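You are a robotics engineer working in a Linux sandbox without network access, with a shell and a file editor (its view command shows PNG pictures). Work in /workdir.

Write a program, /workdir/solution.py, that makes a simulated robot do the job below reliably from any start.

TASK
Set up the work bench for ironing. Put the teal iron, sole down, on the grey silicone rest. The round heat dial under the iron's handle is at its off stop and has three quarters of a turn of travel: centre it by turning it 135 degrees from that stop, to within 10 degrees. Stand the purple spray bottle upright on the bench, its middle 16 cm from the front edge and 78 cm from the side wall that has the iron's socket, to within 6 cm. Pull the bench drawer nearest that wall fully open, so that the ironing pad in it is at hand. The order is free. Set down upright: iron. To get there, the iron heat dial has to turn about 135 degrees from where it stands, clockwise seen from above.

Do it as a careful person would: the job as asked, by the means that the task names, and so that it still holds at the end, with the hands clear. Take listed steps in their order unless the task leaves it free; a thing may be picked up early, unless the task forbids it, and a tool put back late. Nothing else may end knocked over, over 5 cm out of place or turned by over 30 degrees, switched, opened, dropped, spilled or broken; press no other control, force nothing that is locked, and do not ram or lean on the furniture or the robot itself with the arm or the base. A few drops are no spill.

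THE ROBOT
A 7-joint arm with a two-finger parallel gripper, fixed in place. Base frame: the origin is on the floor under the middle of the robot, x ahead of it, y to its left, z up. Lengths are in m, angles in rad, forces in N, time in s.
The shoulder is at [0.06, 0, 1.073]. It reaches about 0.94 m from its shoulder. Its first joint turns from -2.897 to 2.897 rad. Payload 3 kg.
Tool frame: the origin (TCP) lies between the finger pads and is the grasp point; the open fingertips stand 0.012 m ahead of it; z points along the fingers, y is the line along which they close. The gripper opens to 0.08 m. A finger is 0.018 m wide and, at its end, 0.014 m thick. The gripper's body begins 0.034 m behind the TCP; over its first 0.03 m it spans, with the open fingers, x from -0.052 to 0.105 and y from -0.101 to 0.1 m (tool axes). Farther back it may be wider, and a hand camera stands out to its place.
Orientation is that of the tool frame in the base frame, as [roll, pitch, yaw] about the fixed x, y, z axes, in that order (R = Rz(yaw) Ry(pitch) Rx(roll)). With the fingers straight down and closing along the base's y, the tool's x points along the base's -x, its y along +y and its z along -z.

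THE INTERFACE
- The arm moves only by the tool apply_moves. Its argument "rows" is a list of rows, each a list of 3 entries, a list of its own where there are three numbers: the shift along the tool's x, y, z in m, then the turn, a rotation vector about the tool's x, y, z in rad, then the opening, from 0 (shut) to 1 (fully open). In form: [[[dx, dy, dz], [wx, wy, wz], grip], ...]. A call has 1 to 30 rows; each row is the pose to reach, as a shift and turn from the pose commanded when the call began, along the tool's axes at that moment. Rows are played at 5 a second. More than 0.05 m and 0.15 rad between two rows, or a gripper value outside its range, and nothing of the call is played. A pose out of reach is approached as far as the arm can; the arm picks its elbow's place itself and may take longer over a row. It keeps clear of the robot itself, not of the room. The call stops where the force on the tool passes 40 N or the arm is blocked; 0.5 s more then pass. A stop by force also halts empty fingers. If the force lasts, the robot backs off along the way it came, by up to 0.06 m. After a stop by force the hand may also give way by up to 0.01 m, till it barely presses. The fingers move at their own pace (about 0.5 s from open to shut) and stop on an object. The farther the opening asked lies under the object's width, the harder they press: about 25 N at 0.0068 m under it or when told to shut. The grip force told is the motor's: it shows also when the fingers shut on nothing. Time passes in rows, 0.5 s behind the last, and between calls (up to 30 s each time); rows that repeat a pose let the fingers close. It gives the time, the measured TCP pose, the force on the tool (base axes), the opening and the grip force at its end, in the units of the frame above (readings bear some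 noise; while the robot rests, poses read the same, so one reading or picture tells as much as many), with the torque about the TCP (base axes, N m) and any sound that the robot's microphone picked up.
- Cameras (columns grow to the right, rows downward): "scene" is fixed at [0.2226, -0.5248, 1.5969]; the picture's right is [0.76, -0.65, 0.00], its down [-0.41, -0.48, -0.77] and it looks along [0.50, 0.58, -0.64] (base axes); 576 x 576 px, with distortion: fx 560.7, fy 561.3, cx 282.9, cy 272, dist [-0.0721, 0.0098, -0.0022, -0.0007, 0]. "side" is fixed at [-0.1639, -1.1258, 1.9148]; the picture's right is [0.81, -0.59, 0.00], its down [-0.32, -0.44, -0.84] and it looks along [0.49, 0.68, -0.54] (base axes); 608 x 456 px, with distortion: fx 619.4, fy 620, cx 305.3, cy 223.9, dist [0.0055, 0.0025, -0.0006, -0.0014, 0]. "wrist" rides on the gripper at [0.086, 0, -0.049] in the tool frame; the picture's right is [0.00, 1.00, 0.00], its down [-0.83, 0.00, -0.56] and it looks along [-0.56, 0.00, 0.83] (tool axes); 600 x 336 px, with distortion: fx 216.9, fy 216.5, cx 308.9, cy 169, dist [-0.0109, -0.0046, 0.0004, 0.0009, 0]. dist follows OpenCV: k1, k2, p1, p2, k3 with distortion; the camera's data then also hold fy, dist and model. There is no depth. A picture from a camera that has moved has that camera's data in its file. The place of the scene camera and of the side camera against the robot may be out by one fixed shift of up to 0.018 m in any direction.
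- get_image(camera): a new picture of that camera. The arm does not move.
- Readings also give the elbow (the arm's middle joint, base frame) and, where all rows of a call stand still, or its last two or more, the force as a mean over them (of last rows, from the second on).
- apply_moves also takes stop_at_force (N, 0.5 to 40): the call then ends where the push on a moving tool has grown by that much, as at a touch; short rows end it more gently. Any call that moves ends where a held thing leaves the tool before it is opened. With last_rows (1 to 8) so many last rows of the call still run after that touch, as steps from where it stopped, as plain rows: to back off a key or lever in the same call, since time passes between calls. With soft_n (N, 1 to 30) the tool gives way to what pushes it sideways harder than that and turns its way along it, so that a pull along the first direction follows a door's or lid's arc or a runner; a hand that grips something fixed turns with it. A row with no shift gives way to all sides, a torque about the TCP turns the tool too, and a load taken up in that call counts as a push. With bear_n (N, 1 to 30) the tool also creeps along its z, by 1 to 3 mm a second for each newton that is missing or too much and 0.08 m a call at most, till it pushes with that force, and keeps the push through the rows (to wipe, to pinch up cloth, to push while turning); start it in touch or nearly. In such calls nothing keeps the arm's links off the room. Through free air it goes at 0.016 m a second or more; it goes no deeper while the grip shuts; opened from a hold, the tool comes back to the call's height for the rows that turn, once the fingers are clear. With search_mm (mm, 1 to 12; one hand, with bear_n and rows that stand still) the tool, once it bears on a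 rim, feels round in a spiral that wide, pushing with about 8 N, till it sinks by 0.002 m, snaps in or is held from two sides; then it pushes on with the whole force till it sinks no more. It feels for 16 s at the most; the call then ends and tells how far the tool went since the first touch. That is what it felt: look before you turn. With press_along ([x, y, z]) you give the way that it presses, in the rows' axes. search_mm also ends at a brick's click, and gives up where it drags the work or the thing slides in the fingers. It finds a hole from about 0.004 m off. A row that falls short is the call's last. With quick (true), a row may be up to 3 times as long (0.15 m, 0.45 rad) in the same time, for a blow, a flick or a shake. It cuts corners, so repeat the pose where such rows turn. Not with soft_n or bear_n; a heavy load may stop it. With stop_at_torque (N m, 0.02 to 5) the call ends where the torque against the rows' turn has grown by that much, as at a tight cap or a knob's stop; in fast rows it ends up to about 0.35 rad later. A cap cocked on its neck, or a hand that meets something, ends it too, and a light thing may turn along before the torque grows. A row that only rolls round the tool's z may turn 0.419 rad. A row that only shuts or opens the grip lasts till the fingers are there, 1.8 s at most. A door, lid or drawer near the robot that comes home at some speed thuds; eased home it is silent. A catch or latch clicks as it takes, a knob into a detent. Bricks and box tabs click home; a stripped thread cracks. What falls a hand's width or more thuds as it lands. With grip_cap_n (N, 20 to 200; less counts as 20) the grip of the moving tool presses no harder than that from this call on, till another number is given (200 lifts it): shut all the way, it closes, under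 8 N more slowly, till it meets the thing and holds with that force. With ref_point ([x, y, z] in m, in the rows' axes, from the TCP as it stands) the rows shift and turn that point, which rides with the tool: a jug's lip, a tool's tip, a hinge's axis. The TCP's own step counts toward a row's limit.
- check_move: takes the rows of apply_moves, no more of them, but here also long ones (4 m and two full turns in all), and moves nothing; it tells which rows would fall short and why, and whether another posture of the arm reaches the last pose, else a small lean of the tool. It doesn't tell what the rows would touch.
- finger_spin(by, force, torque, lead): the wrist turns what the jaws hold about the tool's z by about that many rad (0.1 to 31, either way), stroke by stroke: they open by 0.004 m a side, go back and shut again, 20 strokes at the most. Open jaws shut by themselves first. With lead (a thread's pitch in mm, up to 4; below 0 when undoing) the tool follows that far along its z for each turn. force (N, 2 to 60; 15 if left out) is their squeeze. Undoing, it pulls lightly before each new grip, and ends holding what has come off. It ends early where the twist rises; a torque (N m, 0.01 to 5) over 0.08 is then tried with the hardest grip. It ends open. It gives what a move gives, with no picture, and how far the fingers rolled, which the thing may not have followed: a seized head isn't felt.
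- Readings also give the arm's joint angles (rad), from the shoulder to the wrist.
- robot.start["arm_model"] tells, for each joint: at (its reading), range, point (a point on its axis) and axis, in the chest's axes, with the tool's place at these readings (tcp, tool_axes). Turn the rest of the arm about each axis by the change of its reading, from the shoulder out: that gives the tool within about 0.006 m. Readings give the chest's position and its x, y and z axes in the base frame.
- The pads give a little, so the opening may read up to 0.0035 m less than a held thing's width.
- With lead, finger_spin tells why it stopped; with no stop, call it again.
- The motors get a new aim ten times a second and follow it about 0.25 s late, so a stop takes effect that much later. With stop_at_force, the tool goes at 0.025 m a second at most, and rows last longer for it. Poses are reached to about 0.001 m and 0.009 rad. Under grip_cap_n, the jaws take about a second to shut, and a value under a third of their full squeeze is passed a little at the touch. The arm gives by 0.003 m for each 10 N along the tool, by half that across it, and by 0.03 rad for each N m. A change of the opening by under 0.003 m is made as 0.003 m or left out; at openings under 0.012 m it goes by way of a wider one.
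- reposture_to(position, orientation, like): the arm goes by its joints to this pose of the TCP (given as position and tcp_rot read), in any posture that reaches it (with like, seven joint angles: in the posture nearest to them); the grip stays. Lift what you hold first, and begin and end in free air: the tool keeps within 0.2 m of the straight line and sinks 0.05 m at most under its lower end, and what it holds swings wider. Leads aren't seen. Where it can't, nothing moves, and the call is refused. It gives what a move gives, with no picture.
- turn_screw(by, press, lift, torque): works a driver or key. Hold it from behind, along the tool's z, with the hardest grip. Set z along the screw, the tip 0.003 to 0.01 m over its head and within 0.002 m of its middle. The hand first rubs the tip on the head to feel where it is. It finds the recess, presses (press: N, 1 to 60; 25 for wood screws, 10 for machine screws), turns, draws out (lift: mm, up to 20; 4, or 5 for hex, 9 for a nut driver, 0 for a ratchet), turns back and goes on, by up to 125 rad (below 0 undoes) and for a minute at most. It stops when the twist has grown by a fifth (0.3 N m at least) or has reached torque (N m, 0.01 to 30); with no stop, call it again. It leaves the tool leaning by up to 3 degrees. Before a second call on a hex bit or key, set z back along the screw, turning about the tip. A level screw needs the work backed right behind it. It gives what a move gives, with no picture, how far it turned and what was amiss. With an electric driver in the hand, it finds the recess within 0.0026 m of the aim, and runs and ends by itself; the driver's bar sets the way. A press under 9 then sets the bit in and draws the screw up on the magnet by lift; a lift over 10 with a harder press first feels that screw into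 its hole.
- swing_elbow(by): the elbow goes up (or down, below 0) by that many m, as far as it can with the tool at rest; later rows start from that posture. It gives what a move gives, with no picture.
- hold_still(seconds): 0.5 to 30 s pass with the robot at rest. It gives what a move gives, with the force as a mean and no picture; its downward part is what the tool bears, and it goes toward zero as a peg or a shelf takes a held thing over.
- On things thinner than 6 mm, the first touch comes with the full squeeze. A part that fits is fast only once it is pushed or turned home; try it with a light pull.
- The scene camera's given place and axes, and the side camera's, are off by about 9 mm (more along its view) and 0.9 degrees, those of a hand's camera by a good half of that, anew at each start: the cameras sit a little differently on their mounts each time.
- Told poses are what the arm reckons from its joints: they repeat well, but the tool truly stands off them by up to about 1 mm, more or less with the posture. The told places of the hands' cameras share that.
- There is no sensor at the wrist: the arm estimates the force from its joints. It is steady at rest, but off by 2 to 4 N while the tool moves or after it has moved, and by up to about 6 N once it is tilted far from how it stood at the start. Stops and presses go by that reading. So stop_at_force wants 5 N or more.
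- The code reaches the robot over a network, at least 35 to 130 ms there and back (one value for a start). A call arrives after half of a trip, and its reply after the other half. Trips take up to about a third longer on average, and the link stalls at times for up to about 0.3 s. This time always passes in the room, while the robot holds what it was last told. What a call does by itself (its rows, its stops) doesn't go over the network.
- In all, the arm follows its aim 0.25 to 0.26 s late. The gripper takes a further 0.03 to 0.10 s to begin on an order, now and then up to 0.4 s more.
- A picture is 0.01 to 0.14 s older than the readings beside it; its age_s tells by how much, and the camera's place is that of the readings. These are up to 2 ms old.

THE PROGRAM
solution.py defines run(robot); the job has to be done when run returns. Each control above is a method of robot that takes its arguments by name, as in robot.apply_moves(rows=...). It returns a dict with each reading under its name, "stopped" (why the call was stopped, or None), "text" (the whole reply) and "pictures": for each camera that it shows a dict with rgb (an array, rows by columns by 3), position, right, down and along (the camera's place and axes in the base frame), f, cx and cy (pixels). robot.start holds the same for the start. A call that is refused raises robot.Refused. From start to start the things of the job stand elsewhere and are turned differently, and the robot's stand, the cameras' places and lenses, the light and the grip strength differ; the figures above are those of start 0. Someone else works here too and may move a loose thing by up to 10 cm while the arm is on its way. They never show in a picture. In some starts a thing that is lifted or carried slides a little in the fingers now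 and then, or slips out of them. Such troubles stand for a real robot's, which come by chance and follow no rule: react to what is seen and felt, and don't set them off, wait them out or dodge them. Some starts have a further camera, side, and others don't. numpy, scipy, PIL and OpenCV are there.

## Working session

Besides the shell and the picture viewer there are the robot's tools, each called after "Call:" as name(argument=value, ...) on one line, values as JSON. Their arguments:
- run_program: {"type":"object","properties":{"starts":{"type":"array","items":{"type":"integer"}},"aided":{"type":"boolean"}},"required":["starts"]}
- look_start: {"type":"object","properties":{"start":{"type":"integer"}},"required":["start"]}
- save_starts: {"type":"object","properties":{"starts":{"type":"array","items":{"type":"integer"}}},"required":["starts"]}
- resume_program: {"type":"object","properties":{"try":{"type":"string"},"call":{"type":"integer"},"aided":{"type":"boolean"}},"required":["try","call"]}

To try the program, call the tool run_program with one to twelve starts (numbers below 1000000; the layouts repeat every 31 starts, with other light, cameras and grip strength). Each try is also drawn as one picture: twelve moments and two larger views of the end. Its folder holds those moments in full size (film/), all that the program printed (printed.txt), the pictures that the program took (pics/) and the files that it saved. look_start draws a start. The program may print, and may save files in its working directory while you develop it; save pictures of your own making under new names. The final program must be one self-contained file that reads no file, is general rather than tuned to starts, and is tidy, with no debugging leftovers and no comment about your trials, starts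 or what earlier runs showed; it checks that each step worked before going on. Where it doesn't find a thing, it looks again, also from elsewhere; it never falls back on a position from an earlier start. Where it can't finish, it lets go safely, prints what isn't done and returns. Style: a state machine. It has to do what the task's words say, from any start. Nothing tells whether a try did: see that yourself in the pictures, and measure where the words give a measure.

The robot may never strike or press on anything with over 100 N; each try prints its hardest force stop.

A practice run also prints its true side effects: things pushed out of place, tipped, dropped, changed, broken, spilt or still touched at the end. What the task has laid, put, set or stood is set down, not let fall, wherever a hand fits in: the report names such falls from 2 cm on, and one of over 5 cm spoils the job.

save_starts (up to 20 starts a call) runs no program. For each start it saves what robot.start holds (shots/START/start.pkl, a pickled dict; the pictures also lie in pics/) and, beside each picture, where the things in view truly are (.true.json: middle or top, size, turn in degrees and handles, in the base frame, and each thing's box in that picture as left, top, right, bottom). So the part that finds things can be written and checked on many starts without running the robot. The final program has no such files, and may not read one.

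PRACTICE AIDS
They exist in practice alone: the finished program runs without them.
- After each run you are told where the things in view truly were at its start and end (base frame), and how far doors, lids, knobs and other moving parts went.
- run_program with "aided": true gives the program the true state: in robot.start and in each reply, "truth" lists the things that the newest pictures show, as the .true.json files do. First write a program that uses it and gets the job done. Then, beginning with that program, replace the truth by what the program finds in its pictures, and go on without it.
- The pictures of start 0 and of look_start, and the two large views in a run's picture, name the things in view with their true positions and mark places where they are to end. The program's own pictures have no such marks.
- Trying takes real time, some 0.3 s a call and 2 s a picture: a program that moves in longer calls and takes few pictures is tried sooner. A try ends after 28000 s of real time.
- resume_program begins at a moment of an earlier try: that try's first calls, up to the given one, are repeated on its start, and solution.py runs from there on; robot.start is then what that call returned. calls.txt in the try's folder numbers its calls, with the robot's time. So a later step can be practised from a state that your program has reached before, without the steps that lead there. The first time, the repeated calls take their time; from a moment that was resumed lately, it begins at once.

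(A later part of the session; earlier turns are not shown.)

```bash
cd /workdir; cat src/40_scene.py src/50_driver.py
```

```text
# ---------------------------------------------------------------- the scene and the moves in it

def iron_boxes(pose):
    handle = [(-0.118, 0, 0.07), (-0.118, 0, 0.105), (-0.085, 0, 0.131), (0.045, 0, 0.126), (0.078, 0, 0.06)]
    return [Box(pose, (-0.135, -0.05, 0), (0.06, 0.05, 0.03), 0.005), Box(pose, (-0.135, -0.022, 0), (0.11, 0.022, 0.064), 0.005),
            rod(pose, (0.046, -0.008, 0.143), (0.046, 0.008, 0.143), 0.008)] + [
        rod(pose, a, b, 0.017) for a, b in zip(handle, handle[1:])]


def bottle_boxes(pose):
    return [rod(pose, (0, 0, 0), (0, 0, 0.12), 0.05), Box(pose, (-0.06, -0.012, 0.15), (0.06, 0.012, 0.222), 0.004)]


def rest_box(pose):
    return Box(pose, (-0.148, -0.07, 0), (0.148, 0.07, 0.012), 0.005)


def drawer_box(bench, pulled, depth=0.4, top=DRAWER_TOP):
    return Box(bench @ shift(DRAWER_FACE - pulled, BAR[Y]), (0, -DRAWER_WIDTH / 2, -0.18), (depth, DRAWER_WIDTH / 2, top), 0.0)


def outline_gaps(poses, outline, boxes):
    """Least gap of a carried thing (outline: its points) to each box, over each of its paths."""
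    return slack(poses[..., :3, :3] @ np.transpose(outline) + poses[..., :3, 3:], 0, boxes).min(1)


def ramp(*values):
    return np.array(values, float)


IRON_OUTLINE = [(x, side * y, 0.02) for x, y in ((0.14, 0), (0.06, 0.036), (-0.04, 0.055), (-0.14, 0.057)) for side in (-1, 1)]
IRON_LIFT, BOTTLE_LIFT = 0.032, 0.018
FINGERTIP = 0.012
HOOK_DEPTH, HOOK_GAP = DRAWER_FACE + 0.028, 0.026
RISE = 0.15
PULL = slice(2, 10)  # those poses of a drawer plan that draw it out
WRIST_CAMERA = make_pose((0.0863, 0, -0.0495), Rotation.from_rotvec((-0.4675, -0.4675, 1.5197)))


class Scene:
    """Where things are believed to be. Its tasks describe moves for Arm.search."""

    def __init__(self):
        self.poses = {}
        self.pulled = 0.0

    def wall(self):
        return Box(self.poses['bench'], (-3, 0, -1), (3, 1, 2), 0.02)

    def laundry(self):
        return Box(self.poses['bench'], (0.52, -TOP_LENGTH, 0), (TOP_DEPTH, -0.2, 0.08), 0.0)

    def cord(self):
        """The room in which the iron's cord may hang between heel and socket."""
        bench = self.poses['bench']
        x, y, _ = between(bench, self.poses['iron'] @ shift(-0.14))[0] if 'iron' in self.poses else (0.15, -0.3, 0)
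        return [Box(bench, (x - 0.22, y, 0), (x + 0.22, 0, 0.14), 0.0), Box(bench, (0, -0.22, 0), (0.42, 0, 0.3), 0.0),
                Box(bench, (0.15, -0.1, 0.3), (0.4, 0, 0.55), 0.0)]

    def boxes(self, but=None):
        """All that the arm has to keep clear of."""
        bench = self.poses['bench']
        boxes = [self.wall(), self.laundry(),
                 Box(bench, (0, -TOP_LENGTH, -0.04), (TOP_DEPTH, 0, 0), 0.006),
                 Box(bench, (0.025, -TOP_LENGTH, -TOP_HEIGHT), (TOP_DEPTH, 0, -0.04), 0.0),
                 Box(bench, (-0.5, -0.07, 0.18), (-0.28, 0, 0.3), 0.015),  # the door's handle
                 Box(bench, (0.0, -0.03, 0.42), (0.4, 0, 0.62), 0.02),  # light switch and socket
                 Box(bench, (0.38, -TOP_LENGTH, 0.56), (TOP_DEPTH, 0, 1.5), 0.0)]  # the hangers on their rail
        if but != 'drawer':
            boxes.append(drawer_box(bench, self.pulled))
        for name, shape in (('iron', iron_boxes), ('bottle', bottle_boxes)):
            if name not in self.poses:
                boxes.append(Box(bench, (0, -1.1, 0), (0.55, 0, 0.23), 0.0))  # it may stand anywhere
            elif name != but:
                boxes += shape(self.poses[name])
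        return boxes

    def carry_bottle(self):
        """Down onto the spray head, across to the bottle's spot, and up again."""
        start, goal = self.poses['bottle'], self.poses['bench'] @ shift(*BOTTLE_SPOT)
        way = goal[:3, 3] - start[:3, 3]
        share = ramp(0, 0, 0, 0.25, 0.5, 0.75, 1, 1, 1)
        lift = BOTTLE_LIFT * ramp(0, 0, 1, 1, 1, 1, 1, 0, 0)
        back = 0.07 * ramp(1, 0, 0, 0, 0, 0, 0, 0, 1)
        others = iron_boxes(self.poses['iron'])[:2] + [self.wall()]

        def task(flip, roll, pitch, spin):
            bottle = shift(way[X] * share, way[Y] * share, lift) @ start @ turn(Z, spin * share)
            grasp = shift(z=HEAD_HEIGHT) @ turn(Z, np.pi * np.floor(flip)) @ turn(X, roll) @ turn(Y, pitch) @ DOWN
            return (bottle @ grasp @ shift(z=-back), self.boxes('bottle') + bottle_boxes(bottle),
                    outline_gaps(bottle, [(0, 0, 0.05)], others) - 0.04, 20 * roll ** 2 + 3 * pitch ** 2 + 0.3 * spin ** 2)
        return task, [(0, 1.99), (-0.15, 0.15), (-0.5, 0.5), (-1.5, 1.5)]

    def carry_iron(self, direct):
        """Takes the iron to the rest, or else to a free spot from where that is easier."""
        start, rest, bench = self.poses['iron'], self.poses['rest'], self.poses['bench']
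        share = np.r_[0, 0, np.linspace(0, 1, 9), 1, 1]
        lift = IRON_LIFT * np.r_[0, 0, np.ones(9), 0, 0]
        back = 0.07 * np.r_[1, np.zeros(11), 1]
        askew = wrap(heading(rest) - heading(start), np.pi)
        others = [self.wall()._replace(pad=0.005), self.laundry()] + bottle_boxes(self.poses['bottle'])[:1]

        def carry(goal, spin, flip, roll, pitch, grip_at, depth, delay):
            way = goal[..., :3, 3] - start[:3, 3]
            iron = (shift(way[..., X] * share, way[..., Y] * share, way[..., Z] * share + lift) @ start
                    @ turn(Z, spin * np.clip((share - delay) / (1 - delay), 0, 1)))
            grasp = shift(grip_at, 0, HANDLE_HEIGHT) @ turn(X, roll) @ turn(Y, pitch) @ turn(Z, np.pi * np.floor(flip)) @ DOWN
            cost = 1.5 * roll ** 2 + 3 * pitch ** 2 + 0.25 * spin ** 2 + 2000 * (grip_at + 0.02) ** 2 - 150 * depth
            return iron, iron @ grasp @ shift(z=depth - back), outline_gaps(iron[:, 3:], IRON_OUTLINE, others), cost

        def onto_rest(half_turns, *grip):
            spin = askew + np.pi * np.round(half_turns)
            iron, tool, gaps, cost = carry(rest @ shift(z=REST_THICKNESS), spin, *grip)
            nose_to_wall = np.maximum(np.sin(heading(start) + spin - heading(bench)), 0)
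            return tool, self.boxes('iron') + iron_boxes(iron), gaps, cost + 2 * nose_to_wall ** 2

        def nearer(x, y, spin, *grip):
            goal = bench @ shift(x, y)
            iron, tool, gaps, cost = carry(goal, spin, *grip)
            edge = Box(bench, (-1, -2, -1), (0, 0, 1), 0.0)
            gaps = np.c_[gaps, outline_gaps(iron[:, -1:], IRON_OUTLINE, [rest_box(rest), edge])]
            cost = cost + 2 * wrap(askew - spin, np.pi) ** 2 + 10 * np.linalg.norm(goal[..., :2, 3], axis=-1)
            return tool, self.boxes('iron') + iron_boxes(iron), gaps, cost

        grip = [(0, 1.99), (-0.9, 0.9), (-0.6, 0.6), (-0.045, 0.005), (0, 0.012), (0, 0.5)]
        return (onto_rest, [(-1.2, 1.2)] + grip) if direct else (nearer, [(0.08, 0.35), (-0.4, -0.12), (-1.6, 1.6)] + grip)

    def stroke_dial(self, wary):
        """Shut fingertips come in under the handle, lean on the dial's rim and roll it along."""
        iron = self.poses['iron']
        back, sideways = ramp(0.07, 0.012, 0.012, 0.012), ramp(0, 0, -0.014, 0.014)

        def task(side, slope, swing):
            rim = iron @ shift(*DIAL) @ turn(Z, np.pi * (np.floor(side) - 0.5) + swing) @ shift(-DIAL_RADIUS)
            # The rim is met low on the tips, so that these stay off the iron's shell.
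            tool = rim @ turn(Y, np.pi / 2 + slope) @ shift(-0.002, sideways, -FINGERTIP - back)
            cost = 20 * (slope - 50 * DEG) ** 2 + 8 * swing ** 2
            return tool, self.boxes() + (self.cord() if wary else []), np.zeros((len(side), 0)), cost
        return task, [(0, 1.99), (42 * DEG, 58 * DEG), (-0.6, 0.6)]

    def pull_drawer(self, until, least_slope, room):
        """Pinches the bar, draws it out and rises. Sloping fingers wedge on the bar rather than slide off it."""
        bench = self.poses['bench']
        share = np.r_[0, np.linspace(0, 1, 9), 1, 1, 1, 1]
        back = 0.04 * np.r_[1, np.zeros(9), 1, 1, 1, 1]
        rise = RISE * np.r_[np.zeros(11), 1 / 3, 2 / 3, 1]
        pulled = self.pulled + (until - self.pulled) * share
        boxes = self.boxes('drawer') + [drawer_box(bench, pulled), STAND[0]._replace(pad=STAND[0].pad + room)]

        def task(flip, slope, swing, more_slope, more_swing, off_middle):
            tool = (bench @ shift(BAR[X] - pulled, BAR[Y] + off_middle, BAR[Z] + rise)
                    @ turn(Y, slope + more_slope * share) @ turn(Z, swing + more_swing * share)
                    @ turn(Y, np.pi / 2) @ turn(Z, np.pi * (np.floor(flip) - 0.5)) @ shift(z=-back))
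            cost = (20 * (slope - 0.45) ** 2 + 3 * (more_slope - 0.1) ** 2 + 2 * swing ** 2 + 6 * more_swing ** 2
                    + 500 * off_middle ** 2)
            return tool, boxes, np.zeros((len(flip), 0)), cost
        return task, [(0, 1.99), (least_slope, 0.7), (-0.8, 0.8), (-0.1, 0.3), (-0.25, 0.25), (-0.025, 0.025)]

    def hook_drawer(self):
        """Shut fingertips reach in behind the front of the half-open drawer and draw it out from there."""
        bench = self.poses['bench']
        pulled = np.linspace(self.pulled - HOOK_GAP, DRAWER_TRAVEL + 0.02, 9)[np.r_[0, 0:9, 8]]
        height = DRAWER_TOP - 0.022 + np.r_[0.05, np.zeros(9), 0.08]
        boxes = self.boxes('drawer') + [drawer_box(bench, pulled, depth=0), drawer_box(bench, pulled, top=DRAWER_TOP - 0.04)]

        def task(yaw, roll, pitch, off_middle):
            tool = (bench @ shift(HOOK_DEPTH - pulled, BAR[Y] + off_middle, height)
                    @ turn(X, roll) @ turn(Y, pitch) @ turn(Z, yaw) @ DOWN @ shift(z=-FINGERTIP))
            return tool, boxes, np.zeros((len(yaw), 0)), 5 * roll ** 2 + 5 * pitch ** 2 + 60 * off_middle ** 2 + np.sin(yaw) ** 2
        return task, [(-4, 4), (-0.3, 0.3), (-0.3, 0.3), (-0.12, 0.12)]

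    def drawer_room(self):
        """How far the drawer can come out before its front nears the robot's own stand."""
        pulled = np.arange(0, 0.5, 0.005)
        front = shift(DRAWER_FACE - pulled[:, None], BAR[Y] + np.linspace(-0.5, 0.5, 40) * DRAWER_WIDTH, DRAWER_TOP)
        gaps = slack((self.poses['bench'] @ front)[..., :3, 3].swapaxes(1, 2), 0, STAND).min(1)
        return np.min(pulled[gaps < 0.005], initial=np.inf)

    def view(self, target, reach, slope, bearing, spread, level=False):
        """Points the wrist camera at the target, so that it shows clear of the fingers."""
        def task(flip, roll, far, steep, swing):
            camera = (shift(*target) @ turn(Z, bearing + swing) @ turn(Y, np.pi / 2 + steep)
                      @ turn(Z, np.pi * (np.floor(flip) - 0.5) + roll) @ shift(z=-far) @ turn(X, -0.15))
            cost = (((far - np.mean(reach)) / np.ptp(reach)) ** 2 + ((steep - np.mean(slope)) / np.ptp(slope)) ** 2
                    + 0.3 * (swing / spread) ** 2 + 0.3 * roll ** 2)
            boxes = [box._replace(pad=box.pad + 0.015) for box in self.boxes()] + self.cord()
            return camera @ np.linalg.inv(WRIST_CAMERA), boxes, np.zeros((len(flip), 0)), cost
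        rolls = (-0.25, 0.25) if level else (-1.57, 1.57)
        return task, [(0, 1.99), rolls, reach, slope, (-spread, spread)]
# ---------------------------------------------------------------- moving the robot

class Setback(Exception):
    """A step did not go as meant; the state machine looks again and decides anew."""


class Driver:
    """Turns poses and postures into the robot's calls and keeps its newest readings."""

    def __init__(self, robot):
        self.robot, self.readings = robot, robot.start
        self.arm = Arm(robot.start)
        self.opening = OPEN

    @property
    def pose(self):
        return make_pose(self.readings['position'], Rotation.from_euler('xyz', self.readings['tcp_rot']))

    @property
    def joints(self):
        return np.array(self.readings['joint angles'])

    @property
    def width(self):
        return self.readings['grip_width']

    def follow(self, poses, step=0.03, twist=0.1, **options):
        """Goes through the poses in straight lines, step m and twist rad a row. Tells why it stopped, if it did."""
        path = [self.pose]
        for goal in np.reshape(poses, (-1, 4, 4)):
            origin, (way, spin) = path[-1], between(path[-1], goal)
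            count = int(max(np.linalg.norm(way) / step, np.linalg.norm(spin) / twist)) + 1
            path += [origin @ make_pose(way * k / count, Rotation.from_rotvec(spin * k / count)) for k in range(1, count + 1)]
        for first in range(1, len(path), 30):
            rows = [[part.tolist() for part in between(path[first - 1], pose)] + [self.opening / OPEN]
                    for pose in path[first:first + 30]]
            self.readings = self.robot.apply_moves(rows=rows, **options)
            if self.readings['stopped']:
                return self.readings['stopped']
            if 'out of reach' in self.readings['text'] and distance(self.pose, path[first + len(rows) - 1]) > 0.008:
                raise Setback('the arm fell short of a pose')
        return None

    def advance(self, way, **options):
        """Moves along the fingers."""
        return self.follow(self.pose @ shift(z=way), **options)

    def grip(self, opening):
        self.opening = opening
        self.readings = self.robot.apply_moves(rows=[[[0, 0, 0], [0, 0, 0], opening / OPEN]] * 3)

    def travel(self, goal, boxes, shunned):
        """Brings the empty hand to a posture through free air, if it can also round the shunned boxes.

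        Tells whether it got there.
        """
        stops = (self.arm.route(self.joints, goal, boxes + shunned, self.opening)
                 or self.arm.route(self.joints, goal, boxes, self.opening))
        if stops is None:
            return False
        for start, stop in zip([self.joints] + stops, stops):
            for joints in np.linspace(start, stop, int(np.linalg.norm(stop - start) / 0.8) + 2)[1:]:
                pose = self.arm.tool(joints)
                angles = Rotation.from_matrix(pose[:3, :3]).as_euler('xyz')
                self.readings = self.robot.reposture_to(position=pose[:3, 3].tolist(), orientation=angles.tolist(),
                                                        like=joints.tolist())
                if self.readings['stopped']:
                    raise Setback('the arm was stopped on its way')
                if np.abs(self.joints - joints).max() > 0.3:
                    return False
        return True

    def picture(self, camera):
        return self.robot.get_image(camera=camera)['pictures'][camera]
```

```bash
cd /workdir; cat src/60_sight.py src/65_sight.py
```

```text
# ---------------------------------------------------------------- seeing

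# Tints (log red/green, log blue/green) against that of the bench top, which takes out a camera's colour cast.
WOOD_TINT = (0.23, -0.38)
TINTS = {'wood': [(0, 0)], 'pale': [(-0.22, 0.35), (-0.21, 0.26), (-0.12, 0.22)], 'teal': [(-0.5, 0.32), (-0.38, 0.26), (-0.24, 0.15)],
         'dial': [(-0.9, 0.34), (-1.25, 0.34)], 'purple': [(0.22, 0.9), (0.05, 0.62), (0.1, 0.38)], 'orange': [(0.3, -0.75), (0.22, -0.4)],
         'navy': [(-0.35, 0.83), (-0.3, 0.62)], 'red': [(0.9, 0.6), (0.55, 0.4)], 'brown': [(0.32, -0.1)]}

# A convex piece of a thing, given by level rings of points. It hides the pieces listed before it; one without
# a colour does no more than that.
Part = namedtuple('Part', 'colour rings')


def mirrored(z, *half):
    return np.array([(x, y, z) for x, y in half] + [(x, -y, z) for x, y in half[::-1]])


def oblong(z, first, last, half_width):
    return mirrored(z, (first, half_width), (last, half_width))


def oval(z, half_length, half_width):
    angles = np.arange(16) * np.pi / 8
    return np.c_[half_length * np.cos(angles), half_width * np.sin(angles), np.full(16, z)]


def cuboid(colour, first, last, half_width, bottom, top):
    return Part(colour, [oblong(z, first, last, half_width) for z in (bottom, top)])


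def tube(colour, first, last, radius):
    """A round bar between two points (x, z)."""
    return Part(colour, [np.array([(x, side * radius * np.cos(angle), z + radius * np.sin(angle)) for x, z in (first, last) for side in (-1, 1)])
                         for angle in np.linspace(-1.3, 1.3, 6)])


MODELS = {
    'bench': [Part('top', [np.array([(x, y, 0) for x in np.linspace(0, TOP_DEPTH, 24) for y in np.linspace(-TOP_LENGTH, 0, 40)])])],
    'rest': [cuboid('pale', -0.147, 0.147, 0.0705, 0, 0.009)],
    'iron': [Part('teal', [
        mirrored(0.012, (0.137, 0.002), (0.10, 0.018), (0.06, 0.0305), (0.01, 0.042), (-0.05, 0.0515), (-0.10, 0.0555), (-0.138, 0.056)),
        mirrored(0.043, (0.124, 0.001), (0.10, 0.013), (0.06, 0.0285), (0.01, 0.0405), (-0.05, 0.049), (-0.14, 0.054)),
        mirrored(0.066, (0.097, 0.001), (0.06, 0.019), (0.01, 0.029), (-0.05, 0.039), (-0.138, 0.045)),
        mirrored(0.0765, (0.058, 0.010), (0, 0.021), (-0.06, 0.030), (-0.132, 0.036))]),
        Part('dial', [oval(z, 0.0208, 0.0208) + (DIAL[X], 0, 0) for z in (0.0766, 0.082)]),
        tube('pale', (-0.085, 0.1324), (0.04, 0.127), 0.0152),
        Part(None, [oblong(0.07, -0.135, -0.1, 0.016), oblong(0.12, -0.135, -0.09, 0.016), oblong(0.146, -0.1, -0.08, 0.012)]),
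        Part(None, [oblong(0.06, 0.06, 0.098, 0.016), oblong(0.125, 0.034, 0.07, 0.016), oblong(0.142, 0.034, 0.056, 0.016)])] + [
        Part('dial', [oval(z, 0.006, 0.006) + (0.043, y, 0) for z in (0.141, 0.148)]) for y in (-0.0085, 0.0085)],
    'bottle': [Part('purple', [oval(0.002, 0.041, 0.0265), oval(0.081, 0.0417, 0.0268), oval(0.147, 0.013, 0.012)]),
               Part('orange', [oval(z, 0.016, 0.016) for z in (0.164, 0.183)]),
               cuboid(None, 0.025, 0.05, 0.007, 0.15, 0.19),
               cuboid('orange', 0.046, 0.0585, 0.0075, 0.209, 0.224),
               Part('pale', [oblong(0.193, -0.04, 0.039, 0.0105), oblong(0.224, -0.023, 0.046, 0.0116)])],
}
OPEN_FINGERS = [np.array([(x, side * y, z) for x in (-0.014, 0.014) for y, z in ((0.035, 0.016), (0.055, 0.016), (0.035, -0.012), (0.048, -0.04), (0.075, -0.04))])
                for side in (-1, 1)]


def sample(image, pixels):
    flat = np.float32(pixels).reshape(-1, pixels.shape[-2], 2)
    values = cv2.remap(image, flat, None, cv2.INTER_LINEAR, borderMode=cv2.BORDER_CONSTANT)
    return values.reshape(pixels.shape[:-1] + image.shape[2:])


class Picture:
    """A picture with its camera and, for each pixel, its share in each colour."""

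    def __init__(self, data, tool=None, wood=None):
        self.rgb = np.float32(data['rgb'])
        self.on_wrist = tool is not None
        self.told = self.camera = make_pose(data['position'], Rotation.from_matrix(np.transpose([data['right'], data['down'], data['along']])))
        self.focal, self.centre = np.array([data['f'], data.get('fy', data['f'])]), np.array([data['cx'], data['cy']])
        self.distortion = data.get('dist', np.zeros(5))
        self.clear = np.zeros(self.rgb.shape[:2], np.float32)
        self.clear[4:-4, 4:-4] = 1
        if self.on_wrist:
            self.clear *= 1 - self.cover([place(tool, finger) for finger in OPEN_FINGERS])

        logs = np.log(cv2.GaussianBlur(self.rgb, (0, 0), 0.9) + 4)
        tint, self.light = logs[..., ::2] - logs[..., 1:2], logs[..., 1]
        wood, widths = (WOOD_TINT, (0.1, 0.1, 0.07, 0.07, 0.05, 0.05)) if wood is None else (wood, (0.03,))
        for width in widths:
            weight = np.exp(2 * self.light[::4, ::4] - ((tint[::4, ::4] - wood) ** 2).sum(-1) / (2 * width ** 2)) + 1e-12
            wood = np.average(tint[::4, ::4], (0, 1), weight)
        self.wood = wood
        misfit = np.array([np.min([((tint - wood - shade) ** 2).sum(-1) for shade in shades], 0) for shades in TINTS.values()])
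        shares = np.exp((misfit.min(0) - misfit) / 0.01)
        self.share = dict(zip(TINTS, np.float32(shares / shares.sum(0))))
        lit = np.clip((self.light - np.average(self.light[::4, ::4], weights=weight) + 0.7) / 0.3, 0, 1)
        self.share['top'] = np.float32(self.share['wood'] * lit) + sum(self.share[name] for name in ('teal', 'dial', 'purple', 'navy', 'red'))

    def project(self, points):
        """Pixels of points in the base frame; those far out of view get -1000."""
        local = (points - self.camera[:3, 3]) @ self.camera[:3, :3]
        x, y = (local[..., i] / np.maximum(local[..., Z], 1e-4) for i in (X, Y))
        r2 = x * x + y * y
        k1, k2, p1, p2, k3 = self.distortion
        gain = 1 + r2 * (k1 + r2 * (k2 + r2 * k3))
        bent = np.stack([x * gain + 2 * p1 * x * y + p2 * (r2 + 2 * x * x), y * gain + p1 * (r2 + 2 * y * y) + 2 * p2 * x * y], -1)
        in_view = (local[..., Z] > 0.01) & (r2 < 1.6 * ((self.centre / self.focal) ** 2).sum())
        return np.where(in_view[..., None], bent * self.focal + self.centre, -1000)

    def hull(self, points):
        """Those of the points that make up their outline, in order, and their pixels."""
        pixels = self.project(points)
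        points, pixels = points[pixels[:, 0] > -1000], pixels[pixels[:, 0] > -1000]
        order = cv2.convexHull(np.float32(pixels), returnPoints=False)[:, 0] if len(points) > 2 else []
        return points[order], pixels[order]

    def cover(self, solids):
        """A mask of what the convex solids cover."""
        mask = np.zeros(self.rgb.shape[:2], np.uint8)
        for solid in solids:
            pixels = self.hull(solid)[1]
            if len(pixels):
                cv2.fillConvexPoly(mask, np.int32(pixels.round()), 1)
        return np.float32(mask)

    def edges(self, parts, pose, hidden, reach):
        """Points on the parts' outlines, the edges found within reach pixels of them, their normals, and the share found."""
        solids = [place(pose, np.vstack(part.rings)) for part in parts]
        found, wanted = [np.zeros((0, 7))], 0
        for index, part in enumerate(parts):
            corners, pixels = self.hull(solids[index])
            if part.colour is None or len(corners) < 3:
                continue
            sides = np.roll(corners, -1, 0) - corners
            lengths = np.r_[0, np.cumsum(np.linalg.norm(np.roll(pixels, -1, 0) - pixels, axis=1))]
            spots = np.interp(np.arange(2, lengths[-1], 4), lengths, np.arange(len(lengths)))
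            side = spots.astype(int)
            points = corners[side] + (spots - side)[:, None] * sides[side]
            at = self.project(points)
            normals = (self.project(points + 1e-3 * sides[side]) - at)[:, ::-1] * (1, -1)
            normals /= np.linalg.norm(normals, axis=1, keepdims=True) + 1e-12
            free = self.clear * (1 - hidden) * (1 - self.cover(solids[index + 1:]))
            seen = sample(free, at[:, None] + np.array([-3, 0, 3])[:, None] * normals[:, None]).min(1) > 0.5 if len(at) else []
            if np.any(seen):
                edge, sharp = self.step_near(self.share[part.colour], at[seen], normals[seen], reach)
                found.append(np.c_[place(np.linalg.inv(pose), points[seen]), edge, normals[seen]][sharp])
                wanted += np.sum(seen)
        return np.vstack(found), wanted

    def step_near(self, share, pixels, normals, reach):
        """Where a colour ends along each normal, to a fraction of a pixel, and whether it ends clearly."""
        offsets = np.arange(-reach, reach + 0.1, 0.5)
        line = np.arange(-reach - 3, reach + 3.1, 0.5)
        profile = sample(share, pixels[:, None] + line[:, None] * normals[:, None])
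        drop = np.lib.stride_tricks.sliding_window_view(profile, 13, axis=1) @ np.sign(np.arange(6, -7, -1)) / 6
        offset = offsets[np.argmax(drop - 0.1 * np.abs(offsets) / reach, 1)]
        for _ in range(2):
            colours = sample(self.rgb, pixels[:, None] + (offset[:, None] + np.arange(-3, 3.1, 0.5))[..., None] * normals[:, None])
            outside = colours[:, -3:].mean(1, keepdims=True)
            contrast = colours[:, :3].mean(1, keepdims=True) - outside
            inside = ((colours[:, 2:-2] - outside) * contrast).sum(-1) / ((contrast ** 2).sum(-1) + 1e-6)
            offset = offset + 4.5 * (np.clip(inside, 0, 1).mean(1) - 0.5)
        return pixels + offset[:, None] * normals, drop.max(1) > 0.55


def solids(name, pose):
    return [place(pose, np.vstack(part.rings)) for part in MODELS[name]]


def colours(name):
    return {part.colour for part in MODELS[name] if part.colour}


def scan(name, pictures, frame, xs, ys, headings, hidden=()):
    """For each heading, the place on a level grid where the pictures show most of a thing's colours, best first."""
    parts = [part for part in MODELS[name] if part.colour]
    cell = xs[1] - xs[0]
    radius = int(max(np.linalg.norm(ring[:, :2], axis=1).max() for part in parts for ring in part.rings) / cell) + 4
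    wide_x, wide_y = (np.arange(-radius, len(axis) + radius) * cell + axis[0] for axis in (xs, ys))
    masks = [picture.clear * (1 - picture.cover(hidden)) for picture in pictures]
    layers = []
    for part in parts:
        # A piece's own colour counts for a place, the thing's other colours count nothing, all else counts against.
        maps = [np.dstack([mask * (picture.share[part.colour] + sum(map(picture.share.get, colours(name))) - 1), mask])
                for picture, mask in zip(pictures, masks)]
        for ring in part.rings[::len(part.rings) // 5 + 1]:
            grid = place(frame, shift(wide_x, wide_y[:, None], ring[0, Z])[..., :3, 3])
            votes = np.sum([sample(image, picture.project(grid)) for picture, image in zip(pictures, maps)], 0)
            layers.append((ring, np.float32(votes[..., 0] / np.maximum(votes[..., 1], 1))))
    places = []
    for angle in headings:
        score = total = 0
        for ring, votes in layers:
            kernel = np.zeros((2 * radius + 1,) * 2, np.uint8)
            corners = cv2.convexHull(np.int32(16 * (place(turn(Z, angle), ring)[:, :2] / cell + radius)))
            cv2.fillConvexPoly(kernel, corners, 1, shift=4)
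            weights, size = kernel / kernel.sum(), np.ptp(ring[:, X])
            if name in ('bench', 'rest'):  # flat things also need a border of another colour
                inner, outer = kernel - cv2.erode(kernel, np.ones((7, 7))), cv2.dilate(kernel, np.ones((7, 7))) - kernel
                weights = (weights + inner / inner.sum() - outer / outer.sum()) / 3
            score, total = score + size * cv2.filter2D(votes, -1, weights)[radius:-radius, radius:-radius], total + size
        row, column = np.unravel_index(score.argmax(), score.shape)
        places.append((score[row, column] / total, frame @ shift(xs[column], ys[row]) @ turn(Z, angle)))
    return sorted(places, key=lambda pair: -pair[0])


def in_front_of(name, poses):
    """The solids that may hide a thing."""
    return [solid for other in ('iron', 'bottle') if other != name and other in poses and name in ('bench', 'rest')
            for solid in solids(other, poses[other])]


Fit = namedtuple('Fit', 'poses support mount certainty')


class Sight:
    """Finds things in pictures, and learns from them how the wrist camera sits on its mount."""

    def __init__(self):
        self.mount = np.zeros(6)
        self.certainty = np.diag(1 / np.array([0.003, 0.003, 0.008, 0.007, 0.007, 0.007]))

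    def aim(self, pictures, mount=None):
        mount = self.mount if mount is None else mount
        correction = make_pose(mount[:3], Rotation.from_rotvec(mount[3:]))
        for picture in pictures:
            if picture.on_wrist:
                picture.camera = picture.told @ correction

    def guesses(self, name, pictures, known):
        """The likeliest few poses of a thing: the bench's corner ahead of the robot, all else on the bench."""
        self.aim(pictures)
        if name == 'bench':
            score, pose = scan(name, pictures, shift(z=TOP_HEIGHT), np.arange(0, 1.2, 0.025), np.arange(-0.5, 1.3, 0.025),
                               np.arange(-90, 91, 3) * DEG)[0]
            return [pose] if score > 0.2 else []
        period = np.pi if name == 'rest' else 2 * np.pi
        places = scan(name, pictures, known['bench'], np.arange(0, 0.6, 0.006), np.arange(-1.1, -0.02, 0.006),
                      np.arange(0, period, 7.5 * DEG), in_front_of(name, known))
        poses = []
        for score, pose in places:
            is_new = all(abs(wrap(heading(pose) - heading(other), period)) > 0.6 for other in poses)
            if is_new and score > max(0.15, 0.6 * places[0][0]):
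                poses.append(pose)
        return poses[:3]

    def locate(self, names, pictures, known):
        """A joint fit of those of the named things that the pictures bear out."""
        poses = {}
        for name in names:
            now = {**known, **poses}
            starts = ([known[name]] if name in known else []) + self.guesses(name, pictures, now)
            fits = [self.fit({name: standing(name, start, now)}, pictures, now) for start in starts]
            best = max(fits, key=lambda fit: fit.support[name], default=None)
            if best and best.support[name] > 0:
                poses[name] = standing(name, best.poses[name], now)
        fit = self.fit(poses, pictures, known)
        self.mount, self.certainty = fit.mount, fit.certainty
        return fit

    def fit(self, poses, pictures, known):
        """Fits the things' outlines to the pictures' edges. A thing's support is above 0 where enough of them agree."""
        names = list(poses)

        def moved(values):
            return {name: poses[name] @ shift(x, y) @ turn(Z, angle) for name, (x, y, angle) in zip(names, values[6:].reshape(-1, 3))}

        def misses(values):
            self.aim(pictures, values[:6])
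            now = moved(values)
            return [((picture.project(place(now[name], edges[:, :3])) - edges[:, 3:5]) * edges[:, 5:]).sum(1)
                    for name, picture, edges, _ in matches]

        def residuals(values, scale):
            # Neighbouring edge points share their errors, so an outline counts as some 16 of them.
            soft = [miss / (1 + (miss / scale) ** 2) ** 0.4 * 4 / np.sqrt(len(miss) + 16) for miss in misses(values)]
            return np.concatenate(soft + [self.certainty @ (values[:6] - self.mount), values[6:] / 0.1])

        values = np.r_[self.mount, np.zeros(3 * len(names))]
        for reach in (14, 7, 4, 3):
            self.aim(pictures, values[:6])
            now = {**known, **moved(values)}
            matches = [(name, picture, *picture.edges(MODELS[name], now[name], picture.cover(in_front_of(name, now)), reach))
                       for name in names for picture in pictures]
            result = least_squares(residuals, values, args=(reach / 3,), x_scale=0.003, max_nfev=8)
            values = result.x

        support = dict.fromkeys(names, -15)
        for (name, _, _, wanted), miss in zip(matches, misses(values)):
            support[name] += np.sum(np.abs(miss) < 2) - 0.2 * wanted
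        spread = np.linalg.inv(result.jac.T @ result.jac)[:6, :6]
        return Fit(moved(values), support, values[:6], np.linalg.cholesky(np.linalg.inv(spread)).T)

    def agreement(self, name, pose, picture):
        """The least share that any piece of a thing, as far as it should show, has of its colour."""
        self.aim([picture])
        free, shares = picture.clear, []
        for part, solid in list(zip(MODELS[name], solids(name, pose)))[::-1]:
            outline = picture.cover([solid])
            shown = cv2.erode(outline * free, np.ones((5, 5)))
            free = free * (1 - outline)
            if part.colour and shown.sum() > max(30, 0.3 * outline.sum()):
                shares.append(np.average(picture.share[part.colour], weights=shown))
        return min(shares, default=0)

    def drawer(self, bench, picture):
        """How far the drawer stands out, told by the gleam of its bar; None if that does not show."""
        self.aim([picture])
        pulled = np.arange(-0.03, DRAWER_TRAVEL + 0.03, 0.001)

        def gleam(ys):
            pixels = picture.project(place(bench @ shift(*BAR), shift(-pulled[:, None], ys)[..., :3, 3]))
            light = sample(np.float32(picture.light), pixels)
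            ridge = light - np.maximum(np.roll(light, 11, 0), np.roll(light, -11, 0))
            return cv2.blur(ridge * sample(picture.clear, pixels), (1, 5))

        # Unlike the edges of drawer and bench, the bar's gleam does not go on beyond its ends.
        beyond = np.maximum(*(np.median(gleam(side * np.linspace(0.09, 0.13, 9)), axis=1) for side in (-1, 1)))
        score = np.percentile(gleam(np.linspace(-0.045, 0.045, 19)), 25, axis=1) - np.maximum(beyond, 0)
        score[:11] = score[-11:] = 0
        return pulled[score.argmax()] if score.max() > 0.25 else None

    def pointer(self, iron, picture):
        """The bearing of the dial's pale line in the iron's frame, counted clockwise from the nose; None if it does not show."""
        self.aim([picture])
        rim = picture.edges([MODELS['iron'][1], MODELS['iron'][2]._replace(colour=None)], iron, 0, 5)[0]
        if len(rim) < 8:
            return None
        # The dial's own outline tells its middle better than the whole iron does.
        misses = ((rim[:, 3:5] - picture.project(place(iron, rim[:, :3]))) * rim[:, 5:]).sum(1)
        offset = least_squares(lambda v: rim[:, 5:] @ v[:2] + v[2] - misses, np.zeros(3), loss='soft_l1', f_scale=0.3).x[:2]
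        spokes = turn(Z, -np.arange(360)[:, None] * DEG) @ shift(np.linspace(0.011, 0.018, 8), 0, DIAL_FACE)
        pixels = picture.project(place(iron @ shift(*DIAL), spokes[..., :3, 3])) + offset
        light = np.percentile(sample(np.float32(picture.light), pixels), 30, axis=1)
        ridge = light - np.maximum(np.roll(light, 12), np.roll(light, -12))
        peak = np.argmax(ridge)
        near = np.arange(-8, 9)
        weights = np.maximum(np.take(ridge, peak + near, mode='wrap'), 0)
        if ridge[peak] < max(0.08, 2 * np.take(ridge, peak + np.arange(20, 340), mode='wrap').max()):
            return None
        return (peak + weights @ near / weights.sum()) * DEG


def standing(name, pose, known):
    """The pose at the height of what it stands on: the bench, or for the iron also the rest."""
    pose = pose.copy()
    pose[Z, 3] = TOP_HEIGHT
    if name == 'iron' and 'rest' in known and (np.abs(between(known['rest'], pose)[0][:2]) < (0.15, 0.08)).all():
        pose[Z, 3] += REST_THICKNESS
    return pose
```

```bash
cd /workdir; cat src/70_job.py
```

```text
# ---------------------------------------------------------------- the job

THINGS = ('iron', 'bottle', 'rest')
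MIDDLE = {'iron': 0.05, 'bottle': 0.11, 'rest': 0.0}
HELD_WIDTH = {'iron': (0.018, 0.035), 'bottle': (0.019, 0.029), 'bar': (0.006, 0.014)}

# The states in their order, with the number of visits that each is allowed.
STATES = {'orient': 4, 'survey': 4, 'bottle': 7, 'iron': 8, 'dial': 10, 'drawer': 10, 'review': 3}
GOALS = {'bottle': 'the spray bottle on its spot', 'iron': 'the iron on its rest',
         'dial': 'the heat dial at its centre', 'drawer': 'the drawer fully open'}


def bearing_of(point):
    return np.arctan2(point[Y], point[X] - 0.06)


class Job:
    """The state machine. A state looks first, acts only where its goal is not met, and names the next state.

    After acting it names itself, so every goal is ticked off by a fresh look.
    """

    def __init__(self, robot):
        self.robot = robot
        self.driver, self.sight, self.scene = Driver(robot), Sight(), Scene()
        self.poses = self.scene.poses
        self.undone = dict.fromkeys(GOALS, 'it was not got to')
        self.visits = dict.fromkeys(STATES, 0)
        self.wood, self.overview, self.doubted = None, [], {}
        self.setbacks, self.drawer_stopped = 0, False

    def run(self):
        state = 'orient'
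        while state:
            self.visits[state] += 1
            if self.visits[state] > STATES[state]:
                state = self.after(state) if self.overview else None
                continue
            try:
                state = getattr(self, state)()
            except (Setback, self.robot.Refused) as trouble:
                print(f'{state}: {trouble}')
                if state in GOALS:
                    self.undone[state] = str(trouble)
                self.recover()
                state = 'orient' if state == 'survey' else state
        for goal, reason in self.undone.items():
            print(f'Not done: {GOALS[goal]} ({reason}).')
        if not self.undone:
            print('The bench is set up for ironing.')

    def after(self, state):
        """The next state that has something left to do."""
        later = list(STATES)[list(STATES).index(state) + 1:]
        return next((other for other in later if other in self.undone or other not in GOALS), None)

    def done(self, state):
        self.undone.pop(state, None)
        return self.after(state)

    def recover(self):
        """Gives the empty hand some room."""
        self.setbacks += 1
        if 'bench' in self.poses:
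            boxes = self.scene.boxes()
            if self.driver.arm.gaps(self.driver.joints, boxes, self.driver.opening).min() < 0.05:
                with suppress(Setback, self.robot.Refused):
                    self.driver.follow(self.driver.arm.way_out(self.driver.joints, boxes, self.driver.opening), step=0.005, stop_at_force=12)

    # ---- looking

    def plan(self, tasks, opening, failure):
        """A plan for the first of the tasks that the arm can do."""
        for task in tasks:
            plan = self.driver.arm.search(*task, self.driver.joints, opening, 1200)
            if plan:
                return plan
        raise Setback(failure)

    def go(self, plan):
        if not self.driver.travel(plan.joints[0], self.scene.boxes(), self.scene.cord()):
            raise Setback('the arm found no free way')

    def snap(self):
        return Picture(self.driver.picture('wrist'), self.driver.pose, self.wood)

    def look(self, target, reach, slope, bearing, spread, level=False):
        """A wrist picture of the target. After a setback it is taken from somewhere else."""
        bearing = bearing + 0.6 * spread * np.sin(2.4 * self.setbacks)
        for more in (0, 0.25, 0.5, 1, 1.5, 2):
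            view = self.scene.view(target, np.add(reach, (0, 0.12 * more)), np.add(slope, (-0.1 * more, 0.1 * more)),
                                   bearing, spread * (1 + more), level and more < 0.5)
            plan = self.driver.arm.search(*view, self.driver.joints, OPEN, 600)
            if plan and self.driver.travel(plan.joints[0], self.scene.boxes(), self.scene.cord()):
                if self.driver.opening < OPEN:
                    self.driver.grip(OPEN)
                return self.snap()
        raise Setback('no place to look from')

    def look_over(self):
        bench = self.poses['bench']
        return [self.look(place(bench, (0.18, y, 0)), (0.40, 0.52), (60 * DEG, 85 * DEG), heading(bench), 0.6, level=True)
                for y in (-0.6, -0.25)]

    def note(self, pictures, wanted):
        """Takes the wanted things' poses from the pictures, and those of others that have clearly moved."""
        fit = self.sight.locate(THINGS, pictures, self.poses)
        for name, pose in fit.poses.items():
            if name in wanted or name not in self.poses or (fit.support[name] > 30 and distance(pose, self.poses[name]) > 0.015):
                self.poses[name] = pose
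        return set(fit.poses)

    def inspect(self, name, *others):
        """Looks at a thing from two sides; searches the whole bench for it if it is not where it was."""
        for searching in (name not in self.poses, True):
            if searching:
                self.note(self.look_over(), THINGS)
            if name in self.poses:
                target = place(self.poses[name], (0, 0, MIDDLE[name]))
                pictures = [self.look(target, (0.26, 0.36), (45 * DEG, 70 * DEG), bearing_of(target) + side, 0.6) for side in (-0.7, 0.7)]
                seen = self.note(pictures, (name, *others))
                if name in seen:
                    return seen
                del self.poses[name]
        raise Setback(f'the {name} is not to be seen')

    def confirm(self, name):
        """A last look before the grasp. It is left out where its doubt has just been cleared by a closer one."""
        pose, doubted = self.poses[name], self.doubted.pop(name, None)
        if doubted is None or distance(pose, doubted) > 0.008:
            picture = self.snap()
            nearby = [pose @ shift(*off) for off in 0.003 * np.r_[np.eye(2), -np.eye(2)]]
            if max(self.sight.agreement(name, near, picture) for near in nearby) < 0.35:
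                self.doubted[name] = pose
                raise Setback(f'the {name} does not show where it was seen')

    # ---- handling

    def holds(self, name):
        return HELD_WIDTH[name][0] < self.driver.width < HELD_WIDTH[name][1]

    def carry(self, name, plan):
        """Grasps a thing, carries it low over the bench and sets it down, wherever the carry ends."""
        driver, start = self.driver, self.poses[name]
        self.go(plan)
        self.confirm(name)
        driver.grip(0.07)
        try:
            if driver.follow(plan.poses[1], step=0.005, stop_at_force=8):
                raise Setback(f'the hand touched something on its way to the {name}')
            driver.grip(0)
            if not self.holds(name):
                raise Setback(f'the fingers did not close on the {name} as they should')
            in_hand = np.linalg.inv(driver.pose) @ start
            try:
                if (driver.follow(plan.poses[2], step=0.008) or driver.follow(plan.poses[3:-2], step=0.012, twist=0.06)
                        or not self.holds(name)):
                    raise Setback(f'the {name} slipped or caught on the way')
            finally:
                self.poses[name] = self.set_down(name, in_hand)
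        finally:
            driver.grip(0.07)
            driver.advance(-0.07, step=0.02)

    def set_down(self, name, in_hand):
        """Lowers what the hand holds till it stands, and tells where that is."""
        driver = self.driver
        held = driver.pose @ in_hand
        pose = standing(name, shift(*held[:3, 3]) @ turn(Z, heading(held)), self.poses)
        goal = shift(z=pose[Z, 3] - held[Z, 3] - 0.003) @ driver.pose
        # An early touch is believed once it is felt again at the same height: the thing has slid down in the fingers.
        for tries in range(4):
            before = driver.pose
            if not self.holds(name) or distance(before, goal) < 0.006 or not driver.follow(goal, step=0.002, stop_at_force=9):
                break
            if tries and distance(before, driver.pose) < 0.002:
                break
        return pose

    def roll_dial(self, plan, angle):
        """Rolls the dial's rim along under the shut fingertips, in strokes."""
        driver = self.driver
        driver.grip(0)
        self.go(plan)
        try:
            for strokes in range(int(abs(angle) / (50 * DEG)) + 1, 0, -1):
                length = angle / strokes * DIAL_RADIUS + np.sign(angle) * 0.0022
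                start = plan.poses[1] @ shift(y=-length / 2)
                if driver.follow(start, step=0.01) or not driver.advance(0.021, step=0.002, stop_at_force=6):
                    raise Setback('the fingertips did not meet the dial')
                touch = driver.pose
                if between(start, touch)[0][Z] < 0.004:
                    raise Setback('the fingertips met something before the dial')
                if driver.follow(touch @ shift(y=length), step=0.002, bear_n=min(8 + 2 * self.visits['dial'], 14)):
                    raise Setback('the stroke on the dial was stopped')
                angle -= between(touch, driver.pose)[0][Y] / DIAL_RADIUS
                driver.advance(-0.012)
        finally:
            driver.follow(plan.poses[0])

    def pull(self, plan):
        """Draws the drawer out till the plan ends or it stops, slowly where its stop is near."""
        driver, scene = self.driver, self.scene
        start, unloaded = driver.pose, np.array(driver.readings['contact_force'])
        poses = plan.poses[PULL]
        brisk = scene.pulled + distance(poses, start) < min(DRAWER_TRAVEL, scene.drawer_room()) - 0.01
        self.drawer_stopped = False
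        for part, step in ((poses[brisk], 0.02), (poses[~brisk], 0.002)):
            load = np.linalg.norm(driver.readings['contact_force'] - unloaded)
            if len(part) and driver.follow(part, step=step, stop_at_force=max(30 - load, 8)):
                self.drawer_stopped = True
                break
        scene.pulled += distance(start, driver.pose)

    def pull_by_bar(self, plan):
        driver = self.driver
        driver.grip(0.035)
        self.go(plan)
        try:
            if driver.follow(plan.poses[1], step=0.004, stop_at_force=10):
                raise Setback('the hand touched something on its way to the bar')
            driver.grip(0)
            if not self.holds('bar'):
                raise Setback('the fingers missed the bar')
            self.pull(plan)
            self.drawer_stopped &= self.holds('bar')
        finally:
            driver.grip(0.035)
            clear = driver.pose @ shift(z=-0.04)
            driver.follow([clear, shift(z=RISE) @ clear], step=0.02)

    def pull_by_front(self, plan):
        driver = self.driver
        driver.grip(0)
        self.go(plan)
        try:
            if driver.follow(plan.poses[1], step=0.004, stop_at_force=8):
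                raise Setback('the fingers touched something on their way into the drawer')
            self.scene.pulled -= HOOK_GAP
            self.pull(plan)
            driver.follow(shift(*(0.012 * self.poses['bench'][:3, X])) @ driver.pose)
        finally:
            driver.follow(shift(z=0.08) @ driver.pose, step=0.02)

    # ---- the states

    def orient(self):
        """Finds the bench roughly, with the hand where it is."""
        if self.visits['orient'] == 1:
            shots = self.robot.start['pictures']
        else:
            self.driver.follow(self.driver.pose @ turn(Z, 0.5 * (-1) ** self.visits['orient']), twist=0.05, stop_at_force=10)
            shots = {camera: self.driver.picture(camera) for camera in self.robot.start['pictures']}
        pictures = [Picture(shot, self.driver.pose if camera == 'wrist' else None) for camera, shot in shots.items()]
        guesses = self.sight.guesses('bench', pictures, {})
        if not guesses:
            raise Setback('the bench is not to be seen')
        self.poses['bench'] = guesses[0]
        return 'survey'

    def survey(self):
        """Measures the bench and what stands on it from above."""
        pictures = self.look_over()
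        fit = self.sight.locate(['bench'], pictures, self.poses)
        if not fit.poses:
            raise Setback('the edges of the bench are not to be seen')
        self.poses.update(fit.poses)
        self.wood, self.overview = pictures[0].wood, pictures
        self.note(pictures, THINGS)
        return 'bottle'

    def bottle(self):
        self.inspect('bottle')
        if self.bottle_miss() < 0.025:
            return self.done('bottle')
        if 'iron' not in self.poses:
            self.inspect('iron')
        self.carry('bottle', self.plan([self.scene.carry_bottle()] * 2, 0.07, 'the arm cannot carry the bottle to its spot'))
        self.undone['bottle'] = 'it was not seen there'
        return 'bottle'

    def iron(self):
        if 'rest' not in self.poses or 'iron' not in self.poses or self.iron_miss() > 4:
            self.inspect('rest')
        covers_rest = 'iron' in self.poses and self.iron_miss() <= 4
        seen = self.inspect('iron', 'rest') if covers_rest else self.inspect('iron')
        if self.iron_miss() < 1:
            if 'rest' not in seen:
                raise Setback('the rest does not show under the iron')
            return self.done('iron')
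        tasks = [self.scene.carry_iron(direct) for direct in (True, True, False)]
        self.carry('iron', self.plan(tasks, 0.07, 'the arm cannot carry the iron to its rest'))
        self.undone['iron'] = 'it was not seen there'
        return 'iron'

    def dial(self):
        if 'iron' not in self.poses:
            self.inspect('iron')
        plan = self.plan([self.scene.stroke_dial(wary) for wary in (True, False, False)], 0, 'the fingers cannot reach the dial')
        iron = self.poses['iron']
        side = np.pi * (np.floor(plan.choice[0]) - 0.5)
        picture = self.look(place(iron, DIAL), (0.15, 0.2), (46 * DEG, 56 * DEG), heading(iron) + side, 0.35)
        if 'iron' not in self.note([picture], ['iron']):
            self.inspect('iron')
            raise Setback('the iron did not show from close by')
        pointer = self.sight.pointer(self.poses['iron'], picture)
        if pointer is None:
            raise Setback('the line on the dial does not show')
        left = wrap(DIAL_GOAL - pointer)
        if abs(left) < min(4 + 0.4 * self.visits['dial'], 6.5) * DEG:
            return self.done('dial')
        if distance(iron, self.poses['iron']) < 0.01:
            self.roll_dial(plan._replace(poses=self.poses['iron'] @ np.linalg.inv(iron) @ plan.poses), left)
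        self.undone['dial'] = f'it was last seen {abs(left) / DEG:.0f} degrees off'
        return 'dial'

    def drawer(self):
        if self.visits['drawer'] == 1:
            self.poses.update(self.sight.fit({'bench': self.poses['bench']}, self.overview, self.poses).poses)
        bench, scene = self.poses['bench'], self.scene
        picture = self.look(place(bench @ shift(-scene.pulled), BAR), (0.22, 0.38), (35 * DEG, 70 * DEG), heading(bench), 0.9)
        pulled = self.sight.drawer(bench, picture)
        if pulled is None:
            raise Setback('the bar of the drawer is not to be seen')
        scene.pulled = pulled
        if pulled > DRAWER_TRAVEL - (0.012 if self.drawer_stopped else 0.003):
            return self.done('drawer')
        self.undone['drawer'] = f'it stands {100 * pulled:.0f} of {100 * DRAWER_TRAVEL:.0f} cm out'
        if self.drawer_stopped and pulled > scene.drawer_room():
            self.undone['drawer'] += ', where its front meets the stand of the robot'
            return self.after('drawer')
        if pulled > 0.12 and self.visits['drawer'] % 3:
            self.pull_by_front(self.plan([scene.hook_drawer()] * 2, 0, 'the fingers cannot reach into the drawer'))
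        else:
            pulls = [(DRAWER_TRAVEL + 0.02, 0.22, 0.015), (0.16, 0.22, 0.005), (0.16, -0.2, 0), (min(pulled + 0.08, 0.35), -0.2, 0)]
            tasks = [scene.pull_drawer(*pull) for pull in pulls if pull[0] > pulled + 0.02]
            self.pull_by_bar(self.plan(tasks, 0.035, 'the arm cannot pull the bar further'))
        return 'drawer'

    def review(self):
        """Looks over the bench once more, which also leaves the hand well clear of everything."""
        seen = self.note(self.look_over(), ())
        for name, is_off in (('bottle', lambda: self.bottle_miss() > 0.04), ('iron', lambda: 'rest' not in self.poses or self.iron_miss() > 2)):
            if name not in self.undone and (name not in seen or is_off()):
                self.undone[name] = 'it was not seen there at the end'
                return name
        return None

    def bottle_miss(self):
        return distance(self.poses['bottle'], self.poses['bench'] @ shift(*BOTTLE_SPOT))

    def iron_miss(self):
        """How far the iron is from lying squarely on its rest; under 1 the whole sole is on it."""
        way, spin = between(self.poses['rest'], self.poses['iron'])
        return max(abs(way[X]) / 0.012, abs(way[Y]) / 0.01, abs(wrap(spin[Z], np.pi)) / (4 * DEG))


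def run(robot):
    Job(robot).run()
```

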